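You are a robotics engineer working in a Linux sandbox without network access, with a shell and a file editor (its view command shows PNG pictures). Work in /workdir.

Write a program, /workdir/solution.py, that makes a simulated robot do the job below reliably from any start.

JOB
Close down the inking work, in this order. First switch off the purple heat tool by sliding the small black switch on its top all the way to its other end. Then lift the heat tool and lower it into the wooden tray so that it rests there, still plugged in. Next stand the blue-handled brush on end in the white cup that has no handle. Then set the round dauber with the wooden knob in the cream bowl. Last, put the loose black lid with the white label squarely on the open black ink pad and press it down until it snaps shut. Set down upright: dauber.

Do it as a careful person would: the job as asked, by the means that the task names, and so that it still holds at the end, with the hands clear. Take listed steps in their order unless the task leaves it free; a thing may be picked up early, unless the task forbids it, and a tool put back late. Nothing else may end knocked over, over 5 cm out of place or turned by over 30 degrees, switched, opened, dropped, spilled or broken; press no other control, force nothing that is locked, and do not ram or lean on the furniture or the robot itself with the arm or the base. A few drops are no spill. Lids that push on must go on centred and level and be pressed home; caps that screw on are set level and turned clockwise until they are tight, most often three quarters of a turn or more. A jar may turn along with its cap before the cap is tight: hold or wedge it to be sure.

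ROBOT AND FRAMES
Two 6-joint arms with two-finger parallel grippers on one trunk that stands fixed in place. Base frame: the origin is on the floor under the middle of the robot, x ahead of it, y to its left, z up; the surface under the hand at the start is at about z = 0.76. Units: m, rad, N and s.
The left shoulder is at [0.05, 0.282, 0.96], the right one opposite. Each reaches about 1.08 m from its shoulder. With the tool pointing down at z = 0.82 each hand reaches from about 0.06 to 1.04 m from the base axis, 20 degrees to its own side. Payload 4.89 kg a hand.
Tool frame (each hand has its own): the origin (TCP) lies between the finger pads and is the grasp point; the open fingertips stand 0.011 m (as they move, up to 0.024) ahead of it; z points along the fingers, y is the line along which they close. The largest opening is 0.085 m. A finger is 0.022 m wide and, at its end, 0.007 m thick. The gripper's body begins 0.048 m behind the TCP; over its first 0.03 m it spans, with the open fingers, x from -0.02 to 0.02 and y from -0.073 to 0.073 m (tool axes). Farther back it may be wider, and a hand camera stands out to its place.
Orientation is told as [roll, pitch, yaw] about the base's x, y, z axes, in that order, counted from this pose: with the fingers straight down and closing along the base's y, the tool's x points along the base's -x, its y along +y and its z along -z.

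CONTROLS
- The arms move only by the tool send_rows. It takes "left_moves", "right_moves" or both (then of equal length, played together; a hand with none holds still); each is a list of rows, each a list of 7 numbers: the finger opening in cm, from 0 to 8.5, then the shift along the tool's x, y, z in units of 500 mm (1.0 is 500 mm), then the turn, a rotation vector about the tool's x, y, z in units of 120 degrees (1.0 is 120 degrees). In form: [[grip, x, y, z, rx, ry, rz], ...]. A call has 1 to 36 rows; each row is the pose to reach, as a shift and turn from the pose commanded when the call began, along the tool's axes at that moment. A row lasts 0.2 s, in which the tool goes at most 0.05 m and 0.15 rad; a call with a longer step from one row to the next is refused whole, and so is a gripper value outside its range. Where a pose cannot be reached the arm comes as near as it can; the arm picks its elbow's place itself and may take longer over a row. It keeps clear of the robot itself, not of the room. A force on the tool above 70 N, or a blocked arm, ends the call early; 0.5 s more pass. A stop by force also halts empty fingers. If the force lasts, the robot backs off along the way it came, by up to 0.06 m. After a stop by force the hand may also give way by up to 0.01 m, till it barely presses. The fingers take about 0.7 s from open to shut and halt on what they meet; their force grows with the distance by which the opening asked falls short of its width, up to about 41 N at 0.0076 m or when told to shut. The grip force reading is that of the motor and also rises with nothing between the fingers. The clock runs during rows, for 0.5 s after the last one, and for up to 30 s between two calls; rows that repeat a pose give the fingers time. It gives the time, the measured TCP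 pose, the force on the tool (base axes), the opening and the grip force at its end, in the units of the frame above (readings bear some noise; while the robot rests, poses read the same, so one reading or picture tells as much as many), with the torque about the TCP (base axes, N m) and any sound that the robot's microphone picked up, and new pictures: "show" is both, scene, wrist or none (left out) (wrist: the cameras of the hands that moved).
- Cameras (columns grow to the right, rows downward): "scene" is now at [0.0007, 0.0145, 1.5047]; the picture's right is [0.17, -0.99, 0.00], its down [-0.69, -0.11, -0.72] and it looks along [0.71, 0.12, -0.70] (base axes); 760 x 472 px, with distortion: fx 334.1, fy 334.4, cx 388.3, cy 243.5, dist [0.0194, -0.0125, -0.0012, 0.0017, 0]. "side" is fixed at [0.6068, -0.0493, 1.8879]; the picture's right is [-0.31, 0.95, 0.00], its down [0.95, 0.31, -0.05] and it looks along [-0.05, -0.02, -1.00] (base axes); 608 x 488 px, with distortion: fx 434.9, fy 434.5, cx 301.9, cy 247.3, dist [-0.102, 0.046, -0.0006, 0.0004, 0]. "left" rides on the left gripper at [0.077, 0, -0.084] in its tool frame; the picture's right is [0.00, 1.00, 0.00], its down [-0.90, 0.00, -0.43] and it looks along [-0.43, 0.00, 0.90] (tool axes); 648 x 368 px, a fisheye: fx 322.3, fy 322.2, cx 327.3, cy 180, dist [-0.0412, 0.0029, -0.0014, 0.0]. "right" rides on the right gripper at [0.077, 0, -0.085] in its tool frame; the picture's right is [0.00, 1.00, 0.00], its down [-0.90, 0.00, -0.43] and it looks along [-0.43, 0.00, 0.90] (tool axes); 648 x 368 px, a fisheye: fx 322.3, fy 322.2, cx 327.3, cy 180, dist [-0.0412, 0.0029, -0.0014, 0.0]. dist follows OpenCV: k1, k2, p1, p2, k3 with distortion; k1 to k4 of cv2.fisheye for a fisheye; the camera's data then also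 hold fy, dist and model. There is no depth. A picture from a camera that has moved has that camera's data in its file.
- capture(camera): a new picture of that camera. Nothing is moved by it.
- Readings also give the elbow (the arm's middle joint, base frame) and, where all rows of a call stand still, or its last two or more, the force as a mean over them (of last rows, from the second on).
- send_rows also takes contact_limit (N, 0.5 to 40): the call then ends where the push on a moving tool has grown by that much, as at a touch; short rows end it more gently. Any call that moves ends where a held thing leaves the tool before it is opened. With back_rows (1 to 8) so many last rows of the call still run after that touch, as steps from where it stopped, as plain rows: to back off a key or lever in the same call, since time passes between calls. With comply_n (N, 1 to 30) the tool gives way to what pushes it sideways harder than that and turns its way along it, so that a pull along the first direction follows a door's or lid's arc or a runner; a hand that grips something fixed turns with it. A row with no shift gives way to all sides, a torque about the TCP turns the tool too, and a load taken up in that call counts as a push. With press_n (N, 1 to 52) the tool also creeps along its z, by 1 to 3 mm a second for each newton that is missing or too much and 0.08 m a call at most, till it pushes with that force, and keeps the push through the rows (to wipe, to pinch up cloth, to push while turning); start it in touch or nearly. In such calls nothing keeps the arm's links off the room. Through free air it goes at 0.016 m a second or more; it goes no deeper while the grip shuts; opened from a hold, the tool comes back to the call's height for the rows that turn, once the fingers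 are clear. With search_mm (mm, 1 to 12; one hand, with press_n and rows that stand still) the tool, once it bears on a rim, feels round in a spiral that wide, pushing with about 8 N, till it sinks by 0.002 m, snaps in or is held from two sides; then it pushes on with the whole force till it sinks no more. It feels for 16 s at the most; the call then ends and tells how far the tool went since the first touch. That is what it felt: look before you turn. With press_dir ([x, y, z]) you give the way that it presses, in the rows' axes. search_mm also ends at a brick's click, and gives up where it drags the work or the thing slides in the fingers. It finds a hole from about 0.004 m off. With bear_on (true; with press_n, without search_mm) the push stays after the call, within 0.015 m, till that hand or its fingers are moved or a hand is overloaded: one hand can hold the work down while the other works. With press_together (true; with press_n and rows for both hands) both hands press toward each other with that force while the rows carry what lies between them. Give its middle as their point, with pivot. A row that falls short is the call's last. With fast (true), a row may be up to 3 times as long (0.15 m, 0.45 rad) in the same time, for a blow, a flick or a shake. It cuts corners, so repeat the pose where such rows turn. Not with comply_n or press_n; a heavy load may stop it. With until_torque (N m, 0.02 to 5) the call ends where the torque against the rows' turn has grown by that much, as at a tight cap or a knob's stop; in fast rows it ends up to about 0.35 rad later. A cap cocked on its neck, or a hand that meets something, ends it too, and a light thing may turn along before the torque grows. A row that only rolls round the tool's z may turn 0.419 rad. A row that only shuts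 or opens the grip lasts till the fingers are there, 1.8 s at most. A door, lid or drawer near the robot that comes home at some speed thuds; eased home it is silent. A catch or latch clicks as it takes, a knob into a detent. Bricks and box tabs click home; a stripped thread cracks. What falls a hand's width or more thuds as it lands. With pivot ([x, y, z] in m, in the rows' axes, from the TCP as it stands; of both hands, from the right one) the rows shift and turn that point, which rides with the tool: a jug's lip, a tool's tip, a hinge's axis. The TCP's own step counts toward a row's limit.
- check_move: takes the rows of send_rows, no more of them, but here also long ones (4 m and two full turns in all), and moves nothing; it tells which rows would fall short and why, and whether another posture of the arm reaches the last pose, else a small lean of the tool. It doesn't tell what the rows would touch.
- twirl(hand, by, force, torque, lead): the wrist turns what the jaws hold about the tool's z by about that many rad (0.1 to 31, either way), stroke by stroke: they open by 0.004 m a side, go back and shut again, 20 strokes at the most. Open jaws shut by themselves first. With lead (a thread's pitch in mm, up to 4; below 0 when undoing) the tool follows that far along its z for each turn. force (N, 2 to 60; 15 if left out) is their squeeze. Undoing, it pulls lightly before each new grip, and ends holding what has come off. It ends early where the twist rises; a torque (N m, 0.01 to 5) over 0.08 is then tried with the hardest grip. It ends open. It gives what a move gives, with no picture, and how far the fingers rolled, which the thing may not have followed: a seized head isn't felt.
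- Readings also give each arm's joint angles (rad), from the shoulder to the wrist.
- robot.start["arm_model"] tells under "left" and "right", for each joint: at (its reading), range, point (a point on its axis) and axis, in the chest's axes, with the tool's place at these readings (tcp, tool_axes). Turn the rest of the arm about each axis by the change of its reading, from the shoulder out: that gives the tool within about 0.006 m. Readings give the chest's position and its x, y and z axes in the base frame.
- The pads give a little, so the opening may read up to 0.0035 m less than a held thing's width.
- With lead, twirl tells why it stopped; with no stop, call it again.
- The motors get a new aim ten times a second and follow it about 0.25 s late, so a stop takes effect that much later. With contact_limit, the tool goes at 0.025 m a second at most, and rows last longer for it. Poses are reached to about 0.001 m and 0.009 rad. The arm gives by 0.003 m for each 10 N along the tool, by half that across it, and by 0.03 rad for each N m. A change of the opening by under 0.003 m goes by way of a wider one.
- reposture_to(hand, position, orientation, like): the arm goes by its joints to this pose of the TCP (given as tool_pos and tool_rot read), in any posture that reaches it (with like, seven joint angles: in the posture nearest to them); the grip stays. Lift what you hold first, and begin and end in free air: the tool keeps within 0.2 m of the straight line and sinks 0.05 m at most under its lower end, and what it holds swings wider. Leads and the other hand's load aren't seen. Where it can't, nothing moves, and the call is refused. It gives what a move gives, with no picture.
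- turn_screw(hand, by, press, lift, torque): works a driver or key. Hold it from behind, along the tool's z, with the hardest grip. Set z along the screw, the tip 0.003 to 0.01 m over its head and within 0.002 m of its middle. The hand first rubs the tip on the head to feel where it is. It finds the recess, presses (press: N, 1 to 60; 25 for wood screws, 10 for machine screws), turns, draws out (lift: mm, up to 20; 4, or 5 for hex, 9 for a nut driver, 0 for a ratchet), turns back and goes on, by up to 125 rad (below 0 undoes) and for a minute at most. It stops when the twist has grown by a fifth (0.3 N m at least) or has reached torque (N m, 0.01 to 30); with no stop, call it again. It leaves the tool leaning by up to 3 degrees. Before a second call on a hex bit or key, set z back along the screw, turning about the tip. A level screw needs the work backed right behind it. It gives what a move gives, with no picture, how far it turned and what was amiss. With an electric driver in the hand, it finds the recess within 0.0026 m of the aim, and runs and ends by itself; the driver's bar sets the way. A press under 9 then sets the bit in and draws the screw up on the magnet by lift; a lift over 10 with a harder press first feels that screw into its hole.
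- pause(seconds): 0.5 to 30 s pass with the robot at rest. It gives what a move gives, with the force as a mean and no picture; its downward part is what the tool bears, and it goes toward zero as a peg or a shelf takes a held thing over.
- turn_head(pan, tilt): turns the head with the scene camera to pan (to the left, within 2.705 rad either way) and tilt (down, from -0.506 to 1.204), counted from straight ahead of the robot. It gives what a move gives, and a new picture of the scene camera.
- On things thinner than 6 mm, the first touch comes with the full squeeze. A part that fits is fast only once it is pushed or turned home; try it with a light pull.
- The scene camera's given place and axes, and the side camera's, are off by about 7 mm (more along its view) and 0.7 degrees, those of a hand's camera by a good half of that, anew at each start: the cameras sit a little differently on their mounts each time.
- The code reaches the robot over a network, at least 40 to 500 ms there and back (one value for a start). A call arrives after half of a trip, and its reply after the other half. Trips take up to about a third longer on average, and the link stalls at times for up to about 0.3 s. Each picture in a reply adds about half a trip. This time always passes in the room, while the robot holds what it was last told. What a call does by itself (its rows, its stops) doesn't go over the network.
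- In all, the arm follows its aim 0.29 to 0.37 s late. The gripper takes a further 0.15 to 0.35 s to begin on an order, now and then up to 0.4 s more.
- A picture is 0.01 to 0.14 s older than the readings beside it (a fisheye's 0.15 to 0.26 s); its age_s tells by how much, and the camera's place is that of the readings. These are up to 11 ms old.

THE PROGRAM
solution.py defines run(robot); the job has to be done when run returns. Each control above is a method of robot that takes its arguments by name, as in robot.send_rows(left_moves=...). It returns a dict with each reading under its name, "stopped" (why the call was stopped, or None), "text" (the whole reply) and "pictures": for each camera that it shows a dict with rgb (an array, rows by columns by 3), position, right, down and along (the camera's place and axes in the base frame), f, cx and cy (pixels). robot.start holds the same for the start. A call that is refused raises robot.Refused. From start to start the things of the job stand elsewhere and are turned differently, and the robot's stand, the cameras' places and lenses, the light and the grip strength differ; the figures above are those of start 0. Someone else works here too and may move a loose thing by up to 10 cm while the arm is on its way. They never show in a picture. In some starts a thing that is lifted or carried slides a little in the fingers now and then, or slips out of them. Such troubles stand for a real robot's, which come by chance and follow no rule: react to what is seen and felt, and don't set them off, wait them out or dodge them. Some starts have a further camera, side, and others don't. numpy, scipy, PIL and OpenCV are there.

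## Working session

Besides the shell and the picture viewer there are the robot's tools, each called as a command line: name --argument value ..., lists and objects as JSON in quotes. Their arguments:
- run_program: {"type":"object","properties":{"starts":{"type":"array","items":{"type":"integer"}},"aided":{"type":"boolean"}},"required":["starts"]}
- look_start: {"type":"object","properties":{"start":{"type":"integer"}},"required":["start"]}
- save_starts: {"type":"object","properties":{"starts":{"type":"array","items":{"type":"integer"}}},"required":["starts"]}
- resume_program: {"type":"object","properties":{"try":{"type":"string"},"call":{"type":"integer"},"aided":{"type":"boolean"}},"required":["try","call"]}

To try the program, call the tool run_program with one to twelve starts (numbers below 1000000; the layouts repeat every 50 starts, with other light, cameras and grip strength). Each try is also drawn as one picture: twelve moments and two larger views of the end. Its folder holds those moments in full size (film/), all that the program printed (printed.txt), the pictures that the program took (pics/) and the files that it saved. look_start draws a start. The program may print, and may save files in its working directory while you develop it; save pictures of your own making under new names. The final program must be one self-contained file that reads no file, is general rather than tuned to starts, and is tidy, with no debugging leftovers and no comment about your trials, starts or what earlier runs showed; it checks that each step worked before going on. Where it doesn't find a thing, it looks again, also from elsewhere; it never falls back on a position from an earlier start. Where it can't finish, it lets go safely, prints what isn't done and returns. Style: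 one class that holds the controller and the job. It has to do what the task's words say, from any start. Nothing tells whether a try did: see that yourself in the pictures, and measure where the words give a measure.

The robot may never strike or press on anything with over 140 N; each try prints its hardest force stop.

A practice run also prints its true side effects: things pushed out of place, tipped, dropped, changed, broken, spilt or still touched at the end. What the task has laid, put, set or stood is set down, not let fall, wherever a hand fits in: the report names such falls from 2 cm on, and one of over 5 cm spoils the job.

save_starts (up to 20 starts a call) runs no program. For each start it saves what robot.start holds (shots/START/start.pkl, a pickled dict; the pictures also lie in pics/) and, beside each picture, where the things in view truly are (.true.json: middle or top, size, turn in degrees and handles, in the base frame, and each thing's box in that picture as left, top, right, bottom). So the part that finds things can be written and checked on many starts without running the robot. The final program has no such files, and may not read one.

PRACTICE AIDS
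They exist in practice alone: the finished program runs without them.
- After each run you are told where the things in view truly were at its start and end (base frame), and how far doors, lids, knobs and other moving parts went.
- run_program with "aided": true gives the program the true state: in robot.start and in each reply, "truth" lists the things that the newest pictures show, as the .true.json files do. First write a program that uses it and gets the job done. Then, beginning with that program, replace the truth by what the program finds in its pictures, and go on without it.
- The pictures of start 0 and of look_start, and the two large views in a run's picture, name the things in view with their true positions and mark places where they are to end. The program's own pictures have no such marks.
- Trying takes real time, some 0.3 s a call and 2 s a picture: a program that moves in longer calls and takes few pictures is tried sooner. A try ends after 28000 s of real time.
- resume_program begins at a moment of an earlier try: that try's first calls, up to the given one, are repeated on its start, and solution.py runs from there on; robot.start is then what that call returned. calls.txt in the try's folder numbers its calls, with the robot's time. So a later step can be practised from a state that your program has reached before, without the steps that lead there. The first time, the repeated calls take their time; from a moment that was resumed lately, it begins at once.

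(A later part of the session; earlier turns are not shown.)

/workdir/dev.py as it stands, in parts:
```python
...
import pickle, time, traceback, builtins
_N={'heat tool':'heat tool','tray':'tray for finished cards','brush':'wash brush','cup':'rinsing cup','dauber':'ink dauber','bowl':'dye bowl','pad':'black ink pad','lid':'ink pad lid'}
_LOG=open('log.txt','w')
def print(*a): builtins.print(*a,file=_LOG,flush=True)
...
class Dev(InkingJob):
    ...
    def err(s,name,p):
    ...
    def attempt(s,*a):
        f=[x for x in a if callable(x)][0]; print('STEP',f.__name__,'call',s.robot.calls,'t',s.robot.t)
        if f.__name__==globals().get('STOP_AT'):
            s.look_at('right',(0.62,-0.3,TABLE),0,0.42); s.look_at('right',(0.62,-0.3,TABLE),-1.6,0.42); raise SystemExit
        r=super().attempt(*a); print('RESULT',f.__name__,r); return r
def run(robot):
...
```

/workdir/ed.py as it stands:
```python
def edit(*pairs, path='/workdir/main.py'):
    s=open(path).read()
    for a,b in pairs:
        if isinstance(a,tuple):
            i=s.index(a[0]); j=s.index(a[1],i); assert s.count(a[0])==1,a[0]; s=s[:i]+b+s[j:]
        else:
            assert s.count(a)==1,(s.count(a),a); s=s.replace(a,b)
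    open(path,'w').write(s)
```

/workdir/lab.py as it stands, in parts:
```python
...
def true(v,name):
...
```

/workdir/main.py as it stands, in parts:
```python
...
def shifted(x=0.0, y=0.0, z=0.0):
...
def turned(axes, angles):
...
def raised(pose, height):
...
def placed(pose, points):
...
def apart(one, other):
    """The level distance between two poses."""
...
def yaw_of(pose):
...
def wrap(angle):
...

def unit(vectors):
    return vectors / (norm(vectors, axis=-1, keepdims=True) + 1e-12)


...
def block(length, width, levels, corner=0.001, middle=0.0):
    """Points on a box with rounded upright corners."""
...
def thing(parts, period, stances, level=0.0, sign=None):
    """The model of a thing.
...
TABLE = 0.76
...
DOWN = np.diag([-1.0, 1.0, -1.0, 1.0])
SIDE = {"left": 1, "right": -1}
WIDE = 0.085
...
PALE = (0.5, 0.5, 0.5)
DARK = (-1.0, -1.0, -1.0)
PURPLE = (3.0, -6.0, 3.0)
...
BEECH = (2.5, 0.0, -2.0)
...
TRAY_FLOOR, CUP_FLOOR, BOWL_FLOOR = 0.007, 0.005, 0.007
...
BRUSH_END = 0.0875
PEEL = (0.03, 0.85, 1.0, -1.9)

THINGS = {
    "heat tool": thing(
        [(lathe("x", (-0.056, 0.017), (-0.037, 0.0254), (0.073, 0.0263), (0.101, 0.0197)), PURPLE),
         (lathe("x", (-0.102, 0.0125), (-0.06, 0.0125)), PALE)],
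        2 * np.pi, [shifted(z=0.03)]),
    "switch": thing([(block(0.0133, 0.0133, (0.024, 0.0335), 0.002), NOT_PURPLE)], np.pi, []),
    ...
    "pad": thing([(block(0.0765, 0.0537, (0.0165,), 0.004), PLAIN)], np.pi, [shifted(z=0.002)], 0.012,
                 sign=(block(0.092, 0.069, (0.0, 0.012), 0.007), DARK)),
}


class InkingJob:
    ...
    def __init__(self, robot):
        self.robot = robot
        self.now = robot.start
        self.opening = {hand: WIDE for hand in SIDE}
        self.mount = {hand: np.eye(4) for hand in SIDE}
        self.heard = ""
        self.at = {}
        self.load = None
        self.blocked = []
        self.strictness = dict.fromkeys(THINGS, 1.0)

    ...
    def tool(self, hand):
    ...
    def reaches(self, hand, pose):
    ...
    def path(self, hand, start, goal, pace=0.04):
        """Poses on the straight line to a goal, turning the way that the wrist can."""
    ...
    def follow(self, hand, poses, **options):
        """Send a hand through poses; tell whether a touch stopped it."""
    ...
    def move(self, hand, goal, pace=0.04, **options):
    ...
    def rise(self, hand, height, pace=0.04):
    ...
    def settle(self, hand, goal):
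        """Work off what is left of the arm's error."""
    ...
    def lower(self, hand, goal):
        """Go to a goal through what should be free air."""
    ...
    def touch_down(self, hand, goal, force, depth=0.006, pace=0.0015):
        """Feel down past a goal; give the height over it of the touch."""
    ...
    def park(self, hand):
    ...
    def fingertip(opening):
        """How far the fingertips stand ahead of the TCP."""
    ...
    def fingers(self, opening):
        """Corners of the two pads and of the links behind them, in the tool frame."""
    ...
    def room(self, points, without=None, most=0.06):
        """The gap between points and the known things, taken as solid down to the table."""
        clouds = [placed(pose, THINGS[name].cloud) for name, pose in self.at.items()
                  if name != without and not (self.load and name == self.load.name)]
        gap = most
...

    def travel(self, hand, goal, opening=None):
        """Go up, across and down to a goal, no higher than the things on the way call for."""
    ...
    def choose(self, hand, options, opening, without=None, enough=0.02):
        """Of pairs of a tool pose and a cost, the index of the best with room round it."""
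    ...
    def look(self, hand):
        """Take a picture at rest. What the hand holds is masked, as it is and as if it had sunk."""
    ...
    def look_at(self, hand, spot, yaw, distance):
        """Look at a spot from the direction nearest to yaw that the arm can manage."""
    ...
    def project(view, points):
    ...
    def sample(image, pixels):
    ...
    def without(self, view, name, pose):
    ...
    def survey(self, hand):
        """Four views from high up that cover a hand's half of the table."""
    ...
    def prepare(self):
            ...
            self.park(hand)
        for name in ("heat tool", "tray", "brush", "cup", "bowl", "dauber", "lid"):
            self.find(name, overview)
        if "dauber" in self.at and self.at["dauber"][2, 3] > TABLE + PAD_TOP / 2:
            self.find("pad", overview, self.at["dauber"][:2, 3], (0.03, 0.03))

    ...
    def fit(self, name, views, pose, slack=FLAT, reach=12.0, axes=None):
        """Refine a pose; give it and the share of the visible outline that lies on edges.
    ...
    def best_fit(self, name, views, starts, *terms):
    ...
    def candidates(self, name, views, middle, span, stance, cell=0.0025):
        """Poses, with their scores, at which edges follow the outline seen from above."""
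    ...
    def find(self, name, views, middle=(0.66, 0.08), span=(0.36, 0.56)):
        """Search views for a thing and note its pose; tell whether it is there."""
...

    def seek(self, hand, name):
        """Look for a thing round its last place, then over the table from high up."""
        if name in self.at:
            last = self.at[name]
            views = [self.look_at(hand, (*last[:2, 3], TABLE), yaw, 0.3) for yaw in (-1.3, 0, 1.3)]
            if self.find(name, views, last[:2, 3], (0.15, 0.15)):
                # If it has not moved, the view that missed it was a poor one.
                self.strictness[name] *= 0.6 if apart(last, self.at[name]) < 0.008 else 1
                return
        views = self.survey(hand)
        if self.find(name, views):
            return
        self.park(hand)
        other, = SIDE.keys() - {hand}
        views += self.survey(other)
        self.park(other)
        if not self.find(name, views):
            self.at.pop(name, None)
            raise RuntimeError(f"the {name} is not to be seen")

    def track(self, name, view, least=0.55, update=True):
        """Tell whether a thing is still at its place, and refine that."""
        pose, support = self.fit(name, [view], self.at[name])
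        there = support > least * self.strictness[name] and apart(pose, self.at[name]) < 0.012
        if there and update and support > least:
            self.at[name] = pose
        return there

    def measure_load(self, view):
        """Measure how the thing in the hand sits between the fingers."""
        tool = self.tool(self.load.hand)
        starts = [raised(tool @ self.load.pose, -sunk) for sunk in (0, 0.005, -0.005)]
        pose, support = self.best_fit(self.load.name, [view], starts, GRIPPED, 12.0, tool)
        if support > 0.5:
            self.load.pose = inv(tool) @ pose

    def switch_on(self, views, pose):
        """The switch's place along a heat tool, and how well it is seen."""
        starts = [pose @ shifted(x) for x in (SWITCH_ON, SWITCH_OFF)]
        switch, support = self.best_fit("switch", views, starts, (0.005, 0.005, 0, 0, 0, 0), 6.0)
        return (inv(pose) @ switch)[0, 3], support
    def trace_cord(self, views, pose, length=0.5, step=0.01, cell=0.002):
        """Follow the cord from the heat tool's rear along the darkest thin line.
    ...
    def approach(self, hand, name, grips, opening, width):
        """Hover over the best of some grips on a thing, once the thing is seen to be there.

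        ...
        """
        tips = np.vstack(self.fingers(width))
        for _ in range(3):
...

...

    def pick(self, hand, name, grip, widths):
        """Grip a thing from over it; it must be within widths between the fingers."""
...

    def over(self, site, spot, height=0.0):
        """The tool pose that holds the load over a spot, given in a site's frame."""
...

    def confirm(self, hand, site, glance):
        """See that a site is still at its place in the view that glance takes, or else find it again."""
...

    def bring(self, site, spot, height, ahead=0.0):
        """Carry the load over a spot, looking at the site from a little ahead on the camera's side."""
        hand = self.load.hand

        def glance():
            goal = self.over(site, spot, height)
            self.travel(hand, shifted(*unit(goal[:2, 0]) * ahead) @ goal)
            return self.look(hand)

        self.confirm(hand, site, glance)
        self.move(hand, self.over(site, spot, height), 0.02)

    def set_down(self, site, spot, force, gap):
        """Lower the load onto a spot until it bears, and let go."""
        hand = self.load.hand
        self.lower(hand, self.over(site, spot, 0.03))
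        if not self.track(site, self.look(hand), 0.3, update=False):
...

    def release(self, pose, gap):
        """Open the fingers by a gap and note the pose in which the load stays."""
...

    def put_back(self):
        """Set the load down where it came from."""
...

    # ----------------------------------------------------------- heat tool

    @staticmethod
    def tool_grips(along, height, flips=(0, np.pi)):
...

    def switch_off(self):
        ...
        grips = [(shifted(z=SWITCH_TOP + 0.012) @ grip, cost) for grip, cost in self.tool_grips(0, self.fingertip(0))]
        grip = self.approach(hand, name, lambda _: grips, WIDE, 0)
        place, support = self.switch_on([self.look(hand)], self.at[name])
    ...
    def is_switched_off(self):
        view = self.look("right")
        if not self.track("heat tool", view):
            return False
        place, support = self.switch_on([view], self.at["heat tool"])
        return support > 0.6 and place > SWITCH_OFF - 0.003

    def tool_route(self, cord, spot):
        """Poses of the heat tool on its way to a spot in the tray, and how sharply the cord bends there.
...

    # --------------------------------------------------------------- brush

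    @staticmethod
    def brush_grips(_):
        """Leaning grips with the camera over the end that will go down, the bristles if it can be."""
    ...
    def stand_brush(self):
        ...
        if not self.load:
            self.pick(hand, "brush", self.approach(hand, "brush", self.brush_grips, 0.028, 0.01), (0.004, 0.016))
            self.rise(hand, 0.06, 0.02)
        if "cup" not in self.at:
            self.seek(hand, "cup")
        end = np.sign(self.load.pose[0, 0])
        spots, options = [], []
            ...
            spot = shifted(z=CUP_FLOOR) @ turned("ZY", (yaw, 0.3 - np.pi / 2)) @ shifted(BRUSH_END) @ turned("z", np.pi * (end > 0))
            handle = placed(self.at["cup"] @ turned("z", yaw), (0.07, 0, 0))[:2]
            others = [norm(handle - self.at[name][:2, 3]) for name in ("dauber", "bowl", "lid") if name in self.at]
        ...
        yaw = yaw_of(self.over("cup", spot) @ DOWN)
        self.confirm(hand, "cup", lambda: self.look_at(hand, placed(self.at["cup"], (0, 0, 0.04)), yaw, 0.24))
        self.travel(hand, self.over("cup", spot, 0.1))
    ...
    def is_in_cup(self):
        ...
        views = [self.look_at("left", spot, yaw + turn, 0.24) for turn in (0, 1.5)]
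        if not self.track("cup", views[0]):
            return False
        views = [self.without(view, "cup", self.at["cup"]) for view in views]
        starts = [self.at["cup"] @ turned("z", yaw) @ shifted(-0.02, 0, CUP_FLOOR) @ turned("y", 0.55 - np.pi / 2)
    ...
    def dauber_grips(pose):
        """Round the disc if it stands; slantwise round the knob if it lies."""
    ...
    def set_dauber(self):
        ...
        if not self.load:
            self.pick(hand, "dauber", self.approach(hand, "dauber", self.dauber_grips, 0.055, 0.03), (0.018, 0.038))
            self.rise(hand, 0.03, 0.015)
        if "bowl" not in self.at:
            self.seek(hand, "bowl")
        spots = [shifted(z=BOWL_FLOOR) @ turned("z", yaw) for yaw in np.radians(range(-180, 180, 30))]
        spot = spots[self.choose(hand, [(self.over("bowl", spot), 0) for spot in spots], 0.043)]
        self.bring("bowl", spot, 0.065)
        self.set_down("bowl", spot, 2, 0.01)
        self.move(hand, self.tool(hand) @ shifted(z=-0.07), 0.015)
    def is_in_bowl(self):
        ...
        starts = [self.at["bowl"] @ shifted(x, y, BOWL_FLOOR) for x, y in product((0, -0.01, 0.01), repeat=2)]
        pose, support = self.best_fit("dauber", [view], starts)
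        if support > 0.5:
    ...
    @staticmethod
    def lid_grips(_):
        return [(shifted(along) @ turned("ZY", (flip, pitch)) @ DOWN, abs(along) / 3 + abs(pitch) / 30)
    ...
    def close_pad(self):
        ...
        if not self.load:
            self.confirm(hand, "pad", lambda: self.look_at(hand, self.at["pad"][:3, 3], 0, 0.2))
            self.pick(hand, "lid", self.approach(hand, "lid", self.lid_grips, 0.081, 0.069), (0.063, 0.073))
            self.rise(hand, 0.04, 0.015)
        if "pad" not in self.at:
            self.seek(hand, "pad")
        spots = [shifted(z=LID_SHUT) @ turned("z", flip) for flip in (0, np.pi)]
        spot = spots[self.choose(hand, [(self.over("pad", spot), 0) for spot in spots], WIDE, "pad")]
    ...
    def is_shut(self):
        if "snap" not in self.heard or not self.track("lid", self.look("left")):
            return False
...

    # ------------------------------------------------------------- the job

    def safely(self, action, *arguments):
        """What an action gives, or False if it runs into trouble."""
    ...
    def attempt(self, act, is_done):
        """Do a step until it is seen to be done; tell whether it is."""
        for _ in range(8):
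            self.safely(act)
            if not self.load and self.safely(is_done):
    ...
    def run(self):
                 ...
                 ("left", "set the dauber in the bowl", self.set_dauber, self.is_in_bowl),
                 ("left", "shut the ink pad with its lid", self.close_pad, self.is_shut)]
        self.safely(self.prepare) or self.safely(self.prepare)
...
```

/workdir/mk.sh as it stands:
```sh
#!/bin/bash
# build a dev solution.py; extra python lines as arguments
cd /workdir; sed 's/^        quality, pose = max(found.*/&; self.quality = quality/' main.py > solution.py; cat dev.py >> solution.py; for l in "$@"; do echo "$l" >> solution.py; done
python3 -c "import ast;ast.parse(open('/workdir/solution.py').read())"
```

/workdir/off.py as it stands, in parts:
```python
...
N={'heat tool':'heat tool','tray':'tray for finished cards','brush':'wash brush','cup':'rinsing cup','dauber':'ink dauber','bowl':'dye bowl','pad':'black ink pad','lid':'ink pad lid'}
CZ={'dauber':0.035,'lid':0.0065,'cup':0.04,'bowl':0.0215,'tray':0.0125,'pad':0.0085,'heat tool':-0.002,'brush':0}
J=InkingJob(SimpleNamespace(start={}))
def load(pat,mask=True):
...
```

View /workdir/v/a.png

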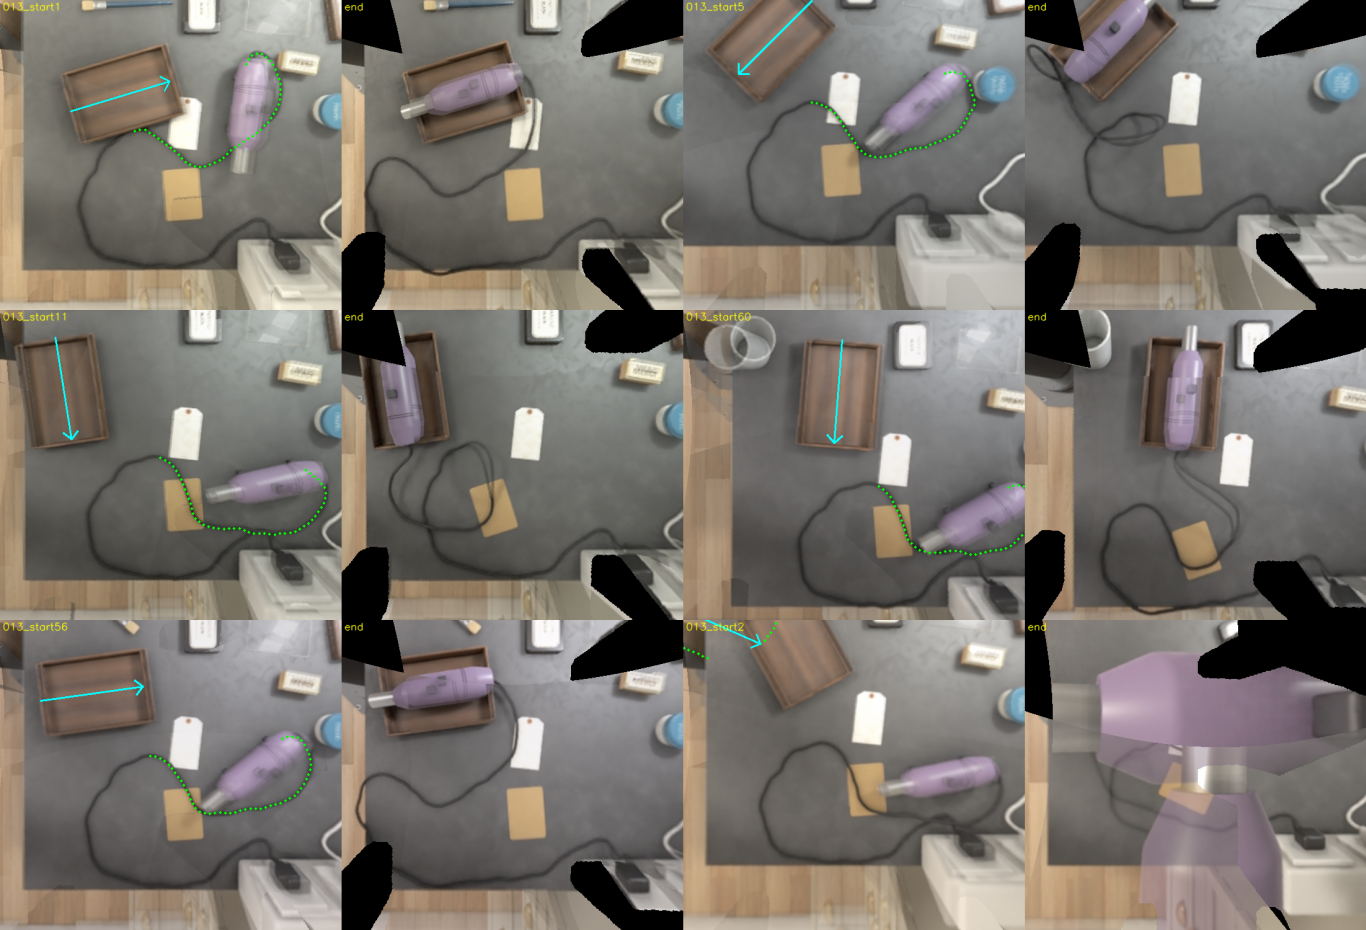

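```bash
cd /workdir && ls runs/012_start1 | grep -v pkl; ls; grep -n "def tool_route" -A32 runs/012_start1/*.py 2>/dev/null | head -70; cat runs/013_start2/printed.txt | head -20; grep -n "paper\|card\|tag" main_v1.py | head
```

```text
calls.txt
cord.npy
film
film.png
log.txt
pics
printed.txt
solution.py
a1.py
base.py
cal.py
cal2.py
cordv.py
dev.py
dims.py
e1.py
e2.py
e3.py
e4.py
e5.py
ed.py
exp1.py
geo.py
lab.py
lg.sh
main.py
main_v1.py
mk.sh
mont.py
mounts.pkl
off.py
orth.py
pics
pk.py
runs
shots
solution.py
src
start0
summ.py
tdet.py
tnear.py
tpad.py
truemount.py
v
798:    def tool_route(self, cord, spot):
799-        """Poses of the heat tool that peel its cord off the table's paper and end over a spot in the tray."""
800-        start, end = self.at["heat tool"], self.at["tray"] @ spot
801-        away = np.arctan2(*(cord[-1, :2] - end[:2, 3])[::-1])
802-        away = cord[25:40, 2].mean() + wrap(away - cord[25:40, 2].mean())
803-        yaw = away + wrap(yaw_of(end) - away)
804-        count = max(np.flatnonzero(cord[:, 3]), default=0)
805-        height = max(0.14, PEEL[0] * count * 0.01)
806-        route = [raised(start, 0.05)]
807-        last = int(PEEL[1] * count)
808-        for share in np.linspace(0, 1, 13)[1:] if count > 14 else ():
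809-            x, y, heading, _ = cord[int(share * last)]
810-            heading = yaw_of(start) + share * (yaw - yaw_of(start))
811-            route.append(shifted(x, y, start[2, 3] + 0.05 + share * (height - 0.05)) @ turned("z", heading) @ shifted(-0.1))
812-        if count <= 14:
813-            route.append(raised(start, height))
814-        first = yaw if count > 14 else yaw_of(start)
815-        for place, heading in zip(np.linspace(route[-1][:3, 3], (*end[:2, 3], start[2, 3] + height), 13)[1:], np.linspace(first, yaw, 13)[1:]):
816-            route.append(shifted(*place) @ turned("z", heading))
817-        return route, abs(yaw - away)
818-
819-    def stow_tool(self):
820-        hand, name = "right", "heat tool"
821-        spots = [turned("z", flip) @ shifted(-0.015, 0, TRAY_FLOOR + 0.03) for flip in (0, np.pi)]
822-        if not self.load:
823-            cord = self.trace_cord(self.survey(hand), self.at[name])
824-            routes = [self.tool_route(cord, spot) for spot in spots]
825-            grips = []
826-            for grip, cost in self.tool_grips(0.012, -0.003):
827-                bends = [bend for route, bend in routes if all(self.reaches(hand, pose @ grip) for pose in route)]
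828-                grips.append((grip, cost + min(bends, default=10) / 300))
829-            grip = self.approach(hand, name, lambda _: grips, 0.072, 0.05)
830-            self.pick(hand, name, grip, (0.044, 0.056))
630:        Returns a row for each step: x, y, heading, and whether it lies on paper.
646:        paper = ground > np.percentile(ground[cover > 0], 30) + 0.5
666:        return np.column_stack([paths[0], read(np.float32(paper), paths[0, :, :2]) > 0.5])
785:        """Poses of the heat tool that peel its cord off the table's paper and end over a spot in the tray."""
```

```bash
cd /workdir && python3 - <<'E'
import json,glob
for s in range(30):
    th={}
    for f in glob.glob(f'shots/{s}/pics/*.true.json'):
        for t in json.load(open(f))['things']: th.setdefault(t['name'],t)
    o=[f"{n[:14]}({t['centre'][0]:.2f},{t['centre'][1]:.2f},{t.get('yaw',0):.0f})" for n,t in th.items() if t['centre'][1]<-0.05 and t['centre'][0]<1.0 and 'plug' not in n and 'cord' not in n and 'switch' not in n]
    print(s,' '.join(o))
E
```

```text
0 heat tool(0.79,-0.26,-27) tray for finis(0.56,-0.10,-90) white tag(0.69,-0.21,-96) kraft backing (0.69,-0.35,-86)
1 heat tool(0.80,-0.24,83) tray for finis(0.57,-0.20,-164) white tag(0.69,-0.26,-96) kraft backing (0.69,-0.40,-86)
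2 heat tool(0.80,-0.32,11) tray for finis(0.55,-0.07,-61) kraft backing (0.69,-0.35,-86) white tag(0.69,-0.21,-96)
3 heat tool(0.89,-0.28,-64) tray for finis(0.62,-0.08,-112)
4 heat tool(0.84,-0.25,-53) tray for finis(0.64,-0.10,83) white tag(0.74,-0.21,-96) kraft backing (0.73,-0.35,-86)
5 heat tool(0.76,-0.23,42) tray for finis(0.50,-0.10,-135) white tag(0.64,-0.21,-96)
6 heat tool(0.80,-0.31,38) tray for finis(0.52,-0.16,-172) kraft backing (0.69,-0.40,-86) white tag(0.69,-0.26,-96)
7 heat tool(0.92,-0.32,88) tray for finis(0.55,-0.18,-138) white tag(0.74,-0.26,-96)
8 heat tool(0.86,-0.35,-167) tray for finis(0.58,-0.23,-10) rinsing cup(0.66,-0.07,-89) white tag(0.74,-0.31,-96) ink pad lid(0.77,-0.09,-90) kraft backing (0.73,-0.45,-86)
9 heat tool(0.81,-0.29,-104) tray for finis(0.57,-0.23,128) white tag(0.74,-0.31,-96) ink pad lid(0.77,-0.09,-90)
10 heat tool(0.87,-0.41,29) tray for finis(0.63,-0.18,86) rinsing cup(0.46,-0.10,63) ink pad lid(0.77,-0.09,-90)
11 heat tool(0.82,-0.35,12) tray for finis(0.45,-0.18,98) white tag(0.69,-0.26,-96) kraft backing (0.69,-0.40,-86)
12 heat tool(0.76,-0.33,-102) tray for finis(0.49,-0.18,-14) white tag(0.69,-0.26,-96) kraft backing (0.69,-0.40,-86)
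13 heat tool(0.84,-0.31,-77) tray for finis(0.56,-0.14,-27) white tag(0.74,-0.26,-96) kraft backing (0.73,-0.40,-86)
14 heat tool(0.80,-0.33,-76) tray for finis(0.56,-0.19,13) white tag(0.74,-0.31,-96) kraft backing (0.73,-0.45,-86)
15 heat tool(0.75,-0.33,-105) tray for finis(0.58,-0.23,-90) rinsing cup(0.43,-0.08,-102) white tag(0.69,-0.31,-96) kraft backing (0.69,-0.45,-86) ink pad lid(0.72,-0.09,-90)
16 heat tool(0.80,-0.31,87) tray for finis(0.47,-0.20,-9) white tag(0.64,-0.26,-96) kraft backing (0.64,-0.40,-86)
17 heat tool(0.88,-0.29,129) tray for finis(0.58,-0.12,-96) white tag(0.74,-0.26,-96) kraft backing (0.73,-0.40,-86)
18 heat tool(0.74,-0.17,19) tray for finis(0.49,-0.16,-100) white tag(0.69,-0.26,-96) kraft backing (0.69,-0.40,-86)
19 heat tool(0.76,-0.27,-72) tray for finis(0.53,-0.14,1) white tag(0.69,-0.21,-96)
20 heat tool(0.78,-0.22,-9) tray for finis(0.59,-0.13,91) white tag(0.74,-0.26,-96) kraft backing (0.73,-0.40,-86)
21 heat tool(0.78,-0.36,-79) tray for finis(0.46,-0.20,-99) ink pad lid(0.72,-0.09,-90) white tag(0.69,-0.31,-96)
22 heat tool(0.83,-0.28,-116) tray for finis(0.47,-0.19,166) white tag(0.69,-0.26,-96)
23 heat tool(0.78,-0.29,-125) tray for finis(0.44,-0.11,-82) white tag(0.64,-0.21,-96) kraft backing (0.64,-0.35,-86)
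24 heat tool(0.75,-0.27,-77) tray for finis(0.48,-0.18,-19) white tag(0.64,-0.26,-96) kraft backing (0.64,-0.40,-86)
25 heat tool(0.74,-0.22,86) tray for finis(0.49,-0.17,162) white tag(0.69,-0.26,-96) kraft backing (0.69,-0.40,-86)
26 heat tool(0.84,-0.32,-163) tray for finis(0.62,-0.11,79) white tag(0.74,-0.26,-96) kraft backing (0.73,-0.40,-86)
27 heat tool(0.83,-0.36,167) tray for finis(0.58,-0.22,-172) white tag(0.69,-0.26,-96) kraft backing (0.69,-0.40,-86)
28 heat tool(0.87,-0.37,46) tray for finis(0.57,-0.23,146) white tag(0.74,-0.31,-96) kraft backing (0.73,-0.45,-86) ink pad lid(0.77,-0.09,-90)
29 heat tool(0.74,-0.22,87) tray for finis(0.46,-0.19,12) white tag(0.64,-0.26,-96)
```

```bash
cd /workdir && cp main.py main_v2.py && python3 - <<'E'
from ed import edit
edit(
("PEEL = (0.03, 0.85, 1.0, -1.9)\n", "CARRY_HEIGHT = 0.14  # Clears the socket block beside the heat tool.\nCORD_WAY = -1.9  # The heading that leads the cord out of the tray away from the other things.\nPAPERS = (\"card\", \"tag\")\n"),
("""def unit(vectors):""", """def turn_between(one, other, period):
    \"\"\"The least turn from one pose to another, for a thing that looks the same after a period.\"\"\"
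    return (yaw_of(other) - yaw_of(one) + period / 2) % period - period / 2 if period else 0.0


def unit(vectors):"""),
("""                 sign=(block(0.092, 0.069, (0.0, 0.012), 0.007), DARK)),
""", """                 sign=(block(0.092, 0.069, (0.0, 0.012), 0.007), DARK)),
    "card": thing([(block(0.1, 0.07, (0.0005,), 0.002), BEECH)], np.pi, [shifted()]),
    "tag": thing([(block(0.1, 0.055, (0.0005,), 0.006), WHITE)], np.pi, [shifted()]),
"""),
("DARK = (-1.0", "WHITE = (-0.5, 0.5, 1.0)\nDARK = (-1.0"),
("if name != without and not (self.load and name == self.load.name)]", "if name not in (without, self.load and self.load.name, *PAPERS)]"),
(("    def seek(self, hand, name):", "    def measure_load("), '''    def seek(self, hand, name):
        """Look for a thing round its last place, then over the table from high up."""
        if self.load and self.load.name == "heat tool":
            # Carried about, it would sweep the table with its cord.
            self.put_back()
        if name in self.at:
            last = self.at[name]
            views = [self.look_at(hand, (*last[:2, 3], TABLE), yaw, 0.3) for yaw in (-1.3, 0, 1.3)]
            if self.find(name, views, last[:2, 3], (0.15, 0.15)):
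                # If it has not moved, the view that missed it was a poor one.
                if apart(last, self.at[name]) < 0.008 and abs(turn_between(last, self.at[name], THINGS[name].period)) < 0.1:
                    self.strictness[name] *= 0.6
                return
        views = self.survey(hand)
        if self.find(name, views):
            return
        self.park(hand)
        other, = SIDE.keys() - {hand}
        views += self.survey(other)
        self.park(other)
        if not self.find(name, views):
            self.at.pop(name, None)
            raise RuntimeError(f"the {name} is not to be seen")

    def pose_of(self, hand, name):
        if name not in self.at:
            self.seek(hand, name)
        return self.at[name]

    def track(self, name, views, least=0.55, update=True):
        """Tell whether a thing is still at its place, and refine that."""
        pose, support = self.fit(name, views, self.at[name])
        there = support > least * self.strictness[name] and apart(pose, self.at[name]) < 0.012
        if there and update and support > least:
            self.at[name] = pose
        return there

    def confirm(self, hand, name, views, least=0.55, update=True):
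        """Go on only if a thing is still at its place; else find it again and begin the step anew."""
        if not self.track(name, views, least, update):
            self.seek(hand, name)
            raise RuntimeError(f"the {name} was not seen at its place")

'''),
(("        tips = np.vstack(self.fingers(width))", "    def pick(self"), '''        tips, place = np.vstack(self.fingers(width)), self.pose_of(hand, name)
        options, body = [], placed(place, THINGS[name].cloud)
        for grip, cost in grips:
            pose = place @ grip
            floor = body[norm(body[:, :2] - pose[:2, 3], axis=1) < 0.04, 2].min()
            if pose[2, 2] < -0.6:
                short = max(max(floor, TABLE) + 0.0005 - placed(pose, tips)[:, 2].min(), 0)
                options.append((pose @ shifted(z=short / pose[2, 2]), cost))
        pose = options[self.choose(hand, options, opening, name)][0]
        self.travel(hand, raised(pose, 0.1), opening)
        self.confirm(hand, name, [self.look(hand)])
        return inv(place) @ pose

    def descend(self, hand, name, grip):
        """Come down to a pose on a thing, looking on the way whether it stays there."""
        for height in (0.035, 0.0):
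            self.lower(hand, raised(self.at[name] @ grip, height))
            self.confirm(hand, name, [self.look(hand)], 0.4 if height else 0.3, update=height > 0)
        self.settle(hand, self.at[name] @ grip)

'''),
(("    def confirm(self, hand, site, glance):", "    def release("), '''    def bring(self, site, spot, height, ahead=0.0):
        """Carry the load over a spot, looking at the site from a little ahead on the camera's side."""
        hand, goal = self.load.hand, self.over(site, spot, height)
        self.travel(hand, shifted(*unit(goal[:2, 0]) * ahead) @ goal)
        self.confirm(hand, site, [self.look(hand)], 0.5)
        self.move(hand, self.over(site, spot, height), 0.02)

    def set_down(self, site, spot, force, gap):
        """Lower the load onto a spot until it bears, and let go."""
        hand = self.load.hand
        self.lower(hand, self.over(site, spot, 0.03))
        self.confirm(hand, site, [self.look(hand)], 0.3, update=False)
        self.touch_down(hand, self.over(site, spot), force, 0.008)
        self.release(self.at[site] @ spot, gap)

'''),
("""    # ----------------------------------------------------------- heat tool
""", '''    def is_near(self, name, site, reach=0.08):
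        return name in self.at and site in self.at and apart(self.at[name], self.at[site]) < reach

    # ----------------------------------------------------------- heat tool
'''),
("self.approach(hand, name, lambda _: grips, WIDE, 0)", "self.approach(hand, name, grips, WIDE, 0)"),
('''        view = self.look("right")
        if not self.track("heat tool", view):
            return False
        place, support = self.switch_on([view], self.at["heat tool"])
''', '''        views = [self.look("right")]
        if "heat tool" not in self.at or not self.track("heat tool", views):
            return False
        place, support = self.switch_on(views, self.at["heat tool"])
'''),
(("    def tool_route(self, cord, spot):", "    # --------------------------------------------------------------- brush"), '''    def tool_route(self, cord, spot):
        """Poses of the heat tool on its way over a spot in the tray, and how far its cord bends there.

        It turns the way that takes the curl out of the cord.
        """
        start, end = self.at["heat tool"], self.at["tray"] @ spot
        onward = cord[25:40, 2].mean()
        away = onward + wrap(CORD_WAY - onward)
        yaw = away + wrap(yaw_of(end) - away)
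        stops = np.linspace((*start[:2, 3], yaw_of(start)), (*end[:2, 3], yaw), 13)
        route = [shifted(x, y, TABLE + 0.03 + CARRY_HEIGHT) @ turned("z", heading) for x, y, heading in stops]
        return route, abs(yaw - away)

    def lift_tool(self, spots):
        """Pick the heat tool up so that the wrist can follow the route to one of the spots, and follow it."""
        hand, name = "right", "heat tool"
        for needed in (name, "tray"):
            self.pose_of(hand, needed)
        views = self.survey(hand)
        self.confirm(hand, name, views, 0.4, update=False)
        self.confirm(hand, "tray", [self.without(view, name, self.at[name]) for view in views], 0.4, update=False)
        cord = self.trace_cord(views, self.at[name])
        routes = [self.tool_route(cord, spot) for spot in spots]

        def effort(grip, route, bend):
            return bend + sum(not self.reaches(hand, pose @ grip) for pose in route) * 5

        grips = [(grip, cost + min(effort(grip, *route) for route in routes) / 300)
                 for grip, cost in self.tool_grips(0.012, -0.003)]
        grip = self.approach(hand, name, grips, 0.072, 0.05)
        self.pick(hand, name, grip, (0.044, 0.056))
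        poses = [self.tool(hand)]
        for pose in min(routes, key=lambda route: effort(grip, *route))[0]:
            poses += self.path(hand, poses[-1], pose @ grip, 0.02)
        self.follow(hand, poses[1:])

    def stow_tool(self):
        hand = "right"
        spots = [turned("z", flip) @ shifted(-0.008, 0, TRAY_FLOOR + 0.03) for flip in (0, np.pi)]
        if not self.load:
            self.lift_tool(spots)
        spot = min(spots, key=lambda spot: norm((self.over("tray", spot) - self.tool(hand))[:3, :3]))
        self.bring("tray", spot, 0.07, 0.04)
        self.set_down("tray", spot, 5, 0.02)
        self.rise(hand, 0.08)

    def is_in_tray(self):
        name = "heat tool"
        if not self.is_near(name, "tray"):
            return False
        spot, yaw = placed(self.at["tray"], (0, 0, 0.03)), yaw_of(self.at["tray"])
        views = [self.look_at("right", spot, wrap(yaw + turn), 0.25) for turn in (np.pi / 2, 0)]
        self.confirm("right", name, views)
        self.confirm("right", "tray", [self.without(view, name, self.at[name]) for view in views])
        askew = abs(turn_between(self.at["tray"], self.at[name], np.pi))
        return self.is_near(name, "tray", 0.035) and askew < 0.3

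'''),
("    def brush_grips(_):", "    def brush_grips():"),
('self.approach(hand, "brush", self.brush_grips, 0.028, 0.01)', 'self.approach(hand, "brush", self.brush_grips(), 0.028, 0.01)'),
('''        if "cup" not in self.at:
            self.seek(hand, "cup")
        end = np.sign''', '''        cup = self.pose_of(hand, "cup")
        end = np.sign'''),
('handle = placed(self.at["cup"] @ turned("z", yaw), (0.07, 0, 0))[:2]', 'handle = placed(cup @ turned("z", yaw), (0.07, 0, 0))[:2]'),
('self.confirm(hand, "cup", lambda: self.look_at(hand, placed(self.at["cup"], (0, 0, 0.04)), yaw, 0.24))', 'self.confirm(hand, "cup", [self.look_at(hand, placed(cup, (0, 0, 0.04)), yaw, 0.24)])'),
('''        if "cup" not in self.at:
            return False
''', '''        if not self.is_near("brush", "cup", 0.12):
            return False
'''),
('''        if not self.track("cup", views[0]):
            return False
''', '''        self.confirm("left", "cup", views)
'''),
('''            self.pick(hand, "dauber", self.approach(hand, "dauber", self.dauber_grips, 0.055, 0.03), (0.018, 0.038))
''', '''            grips = self.dauber_grips(self.pose_of(hand, "dauber"))
            self.pick(hand, "dauber", self.approach(hand, "dauber", grips, 0.055, 0.03), (0.018, 0.038))
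'''),
('''        if "bowl" not in self.at:
            self.seek(hand, "bowl")
''', '''        self.pose_of(hand, "bowl")
'''),
('''        if "bowl" not in self.at:
            return False
        view = self.look_at("left", placed(self.at["bowl"], (0, 0, 0.02)), 0, 0.2)
        if not self.track("bowl", view):
            return False
''', '''        if not self.is_near("dauber", "bowl"):
            return False
        views = [self.look_at("left", placed(self.at["bowl"], (0, 0, 0.02)), 0, 0.2)]
        self.confirm("left", "bowl", views)
'''),
('self.best_fit("dauber", [view], starts)', 'self.best_fit("dauber", views, starts)'),
("    def lid_grips(_):", "    def lid_grips():"),
('''            self.confirm(hand, "pad", lambda: self.look_at(hand, self.at["pad"][:3, 3], 0, 0.2))
            self.pick(hand, "lid", self.approach(hand, "lid", self.lid_grips, 0.081''', '''            self.confirm(hand, "pad", [self.look_at(hand, self.pose_of(hand, "pad")[:3, 3], 0, 0.2)])
            self.pick(hand, "lid", self.approach(hand, "lid", self.lid_grips(), 0.081'''),
('''        if "pad" not in self.at:
            self.seek(hand, "pad")
''', '''        self.pose_of(hand, "pad")
'''),
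('self.track("lid", self.look("left"))', 'self.track("lid", [self.look("left")])'),
("for _ in range(8):\n            self.safely(act)", "for _ in range(12):\n            self.safely(act)"),
)
edit(("'lid':'ink pad lid'}","'lid':'ink pad lid','card':'kraft backing card','tag':'white tag'}"),path='dev.py')
edit(("'lid':'ink pad lid'}","'lid':'ink pad lid','card':'kraft backing card','tag':'white tag'}"),("'brush':0}","'brush':0,'card':0,'tag':0}"),path='off.py')
E
cat > tpap.py <<'E'
from off import *
import os
for d in sorted(glob.glob('runs/01[23]_*'))+sorted(glob.glob('runs/009_*')):
    d=d[5:]
    vs=load(d+'/0[6-9]_prepare-survey')
    if len(vs)<4: continue
    t=time.time(); out=[]
    for name in PAPERS:
        J.at={}; found=[]
        for st,sc in J.candidates(name,vs,(0.68,-0.28),(0.2,0.2),shifted()):
            p,s=J.fit(name,vs,st,reach=8.0); found.append((s*min(sc/0.22,1),s,sc,p))
        found.sort(key=lambda e:-e[0])
        out.append(f"{name} {[(round(f[1],2),round(f[2],2)) for f in found[:2]]} {err(vs[-1],name,found[0][3])[:28] if N[name] in vs[-1].truth else ''}")
    print(d,*out)
E
timeout 500 python3 tpap.py | sed 's/np.float64//g'
```

```text
012_start1 card [((0.97), 0.65), ((0.94), 0.33)] [-1.9 -0.6  0. ] yaw -0.9 ti tag [((0.65), 0.41), ((0.43), 0.31)] [-0.7 -0.   0. ] yaw -0.3 ti
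012_start10 card [((0.65), 0.3), ((0.63), 0.58)] [-3.  -2.4  0. ] yaw 0.1 til tag [((0.73), 0.33), ((0.72), 0.32)] [-3.5 -4.4  0. ] yaw 0.3 til
012_start13 card [((0.59), 0.56), ((0.57), 0.28)] [-0.4 -5.4  0. ] yaw -0.2 ti tag [((0.59), 0.45), ((0.59), 0.25)] [ 0.2 -7.   0. ] yaw -0.4 ti
012_start14 card [((0.9), 0.34), ((0.9), 0.32)] [ 1.3 -0.5  0. ] yaw -0.4 ti tag [((0.81), 0.52), ((0.81), 0.34)] [1.3 0.5 0. ] yaw -0.0 tilt 
012_start15 card [((0.72), 0.52), ((0.42), 0.3)] [ 2.  -2.6  0. ] yaw 0.7 til tag [((0.81), 0.37), ((0.81), 0.56)] [3.  0.6 0. ] yaw -0.2 tilt 
012_start5 card [((0.81), 0.61), ((0.41), 0.3)] [-2.  -3.3  0. ] yaw -0.6 ti tag [((0.53), 0.45), ((0.5), 0.26)] [ 4.4 -5.7  0. ] yaw -0.1 ti
012_start6 card [((0.73), 0.6), ((0.63), 0.3)] [ 0.5 -3.2  0. ] yaw 0.4 til tag [((0.59), 0.28), ((0.58), 0.28)] [-0.6 -1.8  0. ] yaw 0.3 til
012_start8 card [((0.82), 0.64), ((0.81), 0.32)] [2.4 0.1 0. ] yaw 0.3 tilt 0 tag [((0.7), 0.56), ((0.48), 0.34)] [2.1 0.8 0. ] yaw 0.1 tilt 0
013_start1 card [((0.97), 0.66), ((0.97), 0.33)] [-1.7 -0.3  0. ] yaw -0.7 ti tag [((0.63), 0.41), ((0.42), 0.32)] [-0.7 -0.1  0. ] yaw 0.0 til
013_start11 card [((0.45), 0.29), ((0.44), 0.53)] [-2.7 -5.3  0. ] yaw -0.4 ti tag [((0.42), 0.25), ((0.42), 0.45)] [-0.2 -5.8  0. ] yaw -0.8 ti
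013_start2 card [((0.68), 0.54), ((0.39), 0.26)] [-1.  4.  0.] yaw 0.9 tilt 0 tag [((0.75), 0.52), ((0.39), 0.37)] [-1.6  2.6  0. ] yaw 0.1 til
013_start5 card [((0.78), 0.61), ((0.76), 0.3)] [-2.4 -3.5  0. ] yaw -0.0 ti tag [((0.53), 0.26), ((0.53), 0.45)] [ 2.5 -5.9  0. ] yaw -3.1 ti
013_start56 card [((0.68), 0.55), ((0.53), 0.31)] [-3.8 -3.4  0. ] yaw 0.2 til tag [((0.5), 0.27), ((0.49), 0.43)] [-3.4 -4.7  0. ] yaw 3.0 til
013_start60 card [((0.55), 0.27), ((0.53), 0.46)] [-7.1 -7.2  0. ] yaw -1.2 ti tag [((0.55), 0.49), ((0.53), 0.3)] [-6.5 -8.5  0. ] yaw -0.7 ti
```

```bash
cd /workdir && python3 - <<'E'
from ed import edit
edit(
("        self.at = {}\n", "        self.at = {}\n        self.homes = {}\n"),
('''        for name in ("heat tool", "tray", "brush", "cup", "bowl", "dauber", "lid"):
            self.find(name, overview)
''', '''        for name in ("heat tool", "tray", "brush", "cup", "bowl", "dauber", "lid"):
            self.find(name, overview)
'''),
('''        cord = self.trace_cord(views, self.at[name])
        routes''', '''        for paper in PAPERS:
            if paper not in self.homes and self.find(paper, views, *CORD_ZONE):
                self.homes[paper] = self.at[paper]
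        cord = self.trace_cord(views, self.at[name])
        routes'''),
('PAPERS = ("card", "tag")\n', 'CORD_ZONE = (0.66, -0.3), (0.22, 0.2)  # Its middle and half its size.\nPAPERS = ("card", "tag")\n'),
('''    # ------------------------------------------------------------- the job
''', '''    # --------------------------------------------------------------- paper

    def stray_papers(self):
        return [name for name, home in self.homes.items()
                if not (name in self.at and apart(self.at[name], home) < 0.03
                        and abs(turn_between(self.at[name], home, np.pi)) < 0.35)]

    def slide_papers_back(self):
        """Set the open fingertips on bare parts of a paper that the cord has dragged and draw it home."""
        hand = "right"
        for name in self.stray_papers():
            view = self.look_at(hand, self.pose_of(hand, name)[:3, 3], 0, 0.22)
            self.confirm(hand, name, [view], 0.4)
            start = self.at[name]
            end = shifted(*self.homes[name][:3, 3]) @ turned("z", yaw_of(start) + turn_between(start, self.homes[name], np.pi))
            holds, options = [], []
            for opening, along, yaw in product((0.07, 0.05, 0.03), (0, -0.02, 0.02), np.radians(range(-180, 180, 15))):
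                grip = shifted(along) @ turned("z", yaw) @ DOWN @ shifted(z=-self.fingertip(opening))
                across = opening / 2 + np.linspace(-0.005, 0.012, 5)
                prints = placed(start @ grip, list(product(np.linspace(-0.014, 0.014, 7), [*across, *-across], [self.fingertip(opening)])))
                shade = self.sample(view.colour, self.project(view, prints)[None]).mean(axis=-1)
                usable = self.reaches(hand, end @ grip)
                holds.append((grip, opening))
                options.append((start @ grip, np.ptp(shade) / 20 - opening / 5 + (0 if usable else 1)))
            grip, opening = holds[self.choose(hand, options, 0.07)]
            self.travel(hand, raised(start @ grip, 0.02), opening)
            if abs(self.touch_down(hand, start @ grip, 2)) > 0.004:
                raise RuntimeError(f"the fingertips missed the {name}")
            self.move(hand, end @ inv(start) @ self.tool(hand), 0.005, press_n=4)
            self.rise(hand, 0.03)
            self.at[name] = end

    def are_papers_home(self):
        views = self.survey("right")
        for name in self.homes:
            if not self.find(name, views, *CORD_ZONE):
                del self.at[name]
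        return not self.stray_papers()

    # ------------------------------------------------------------- the job
'''),
('''self.close_pad, self.is_shut)]''', '''self.close_pad, self.is_shut),
                 ("right", "slide back the paper that the cord dragged", self.slide_papers_back, self.are_papers_home)]'''),
)
edit(("        r=super().attempt(*a)","        if f.__name__ in globals().get('SKIP',()): return True\n        r=super().attempt(*a)"),path='dev.py')
E
./mk.sh "SKIP=('stand_brush','set_dauber','close_pad')"
```

```text
(no output)
```

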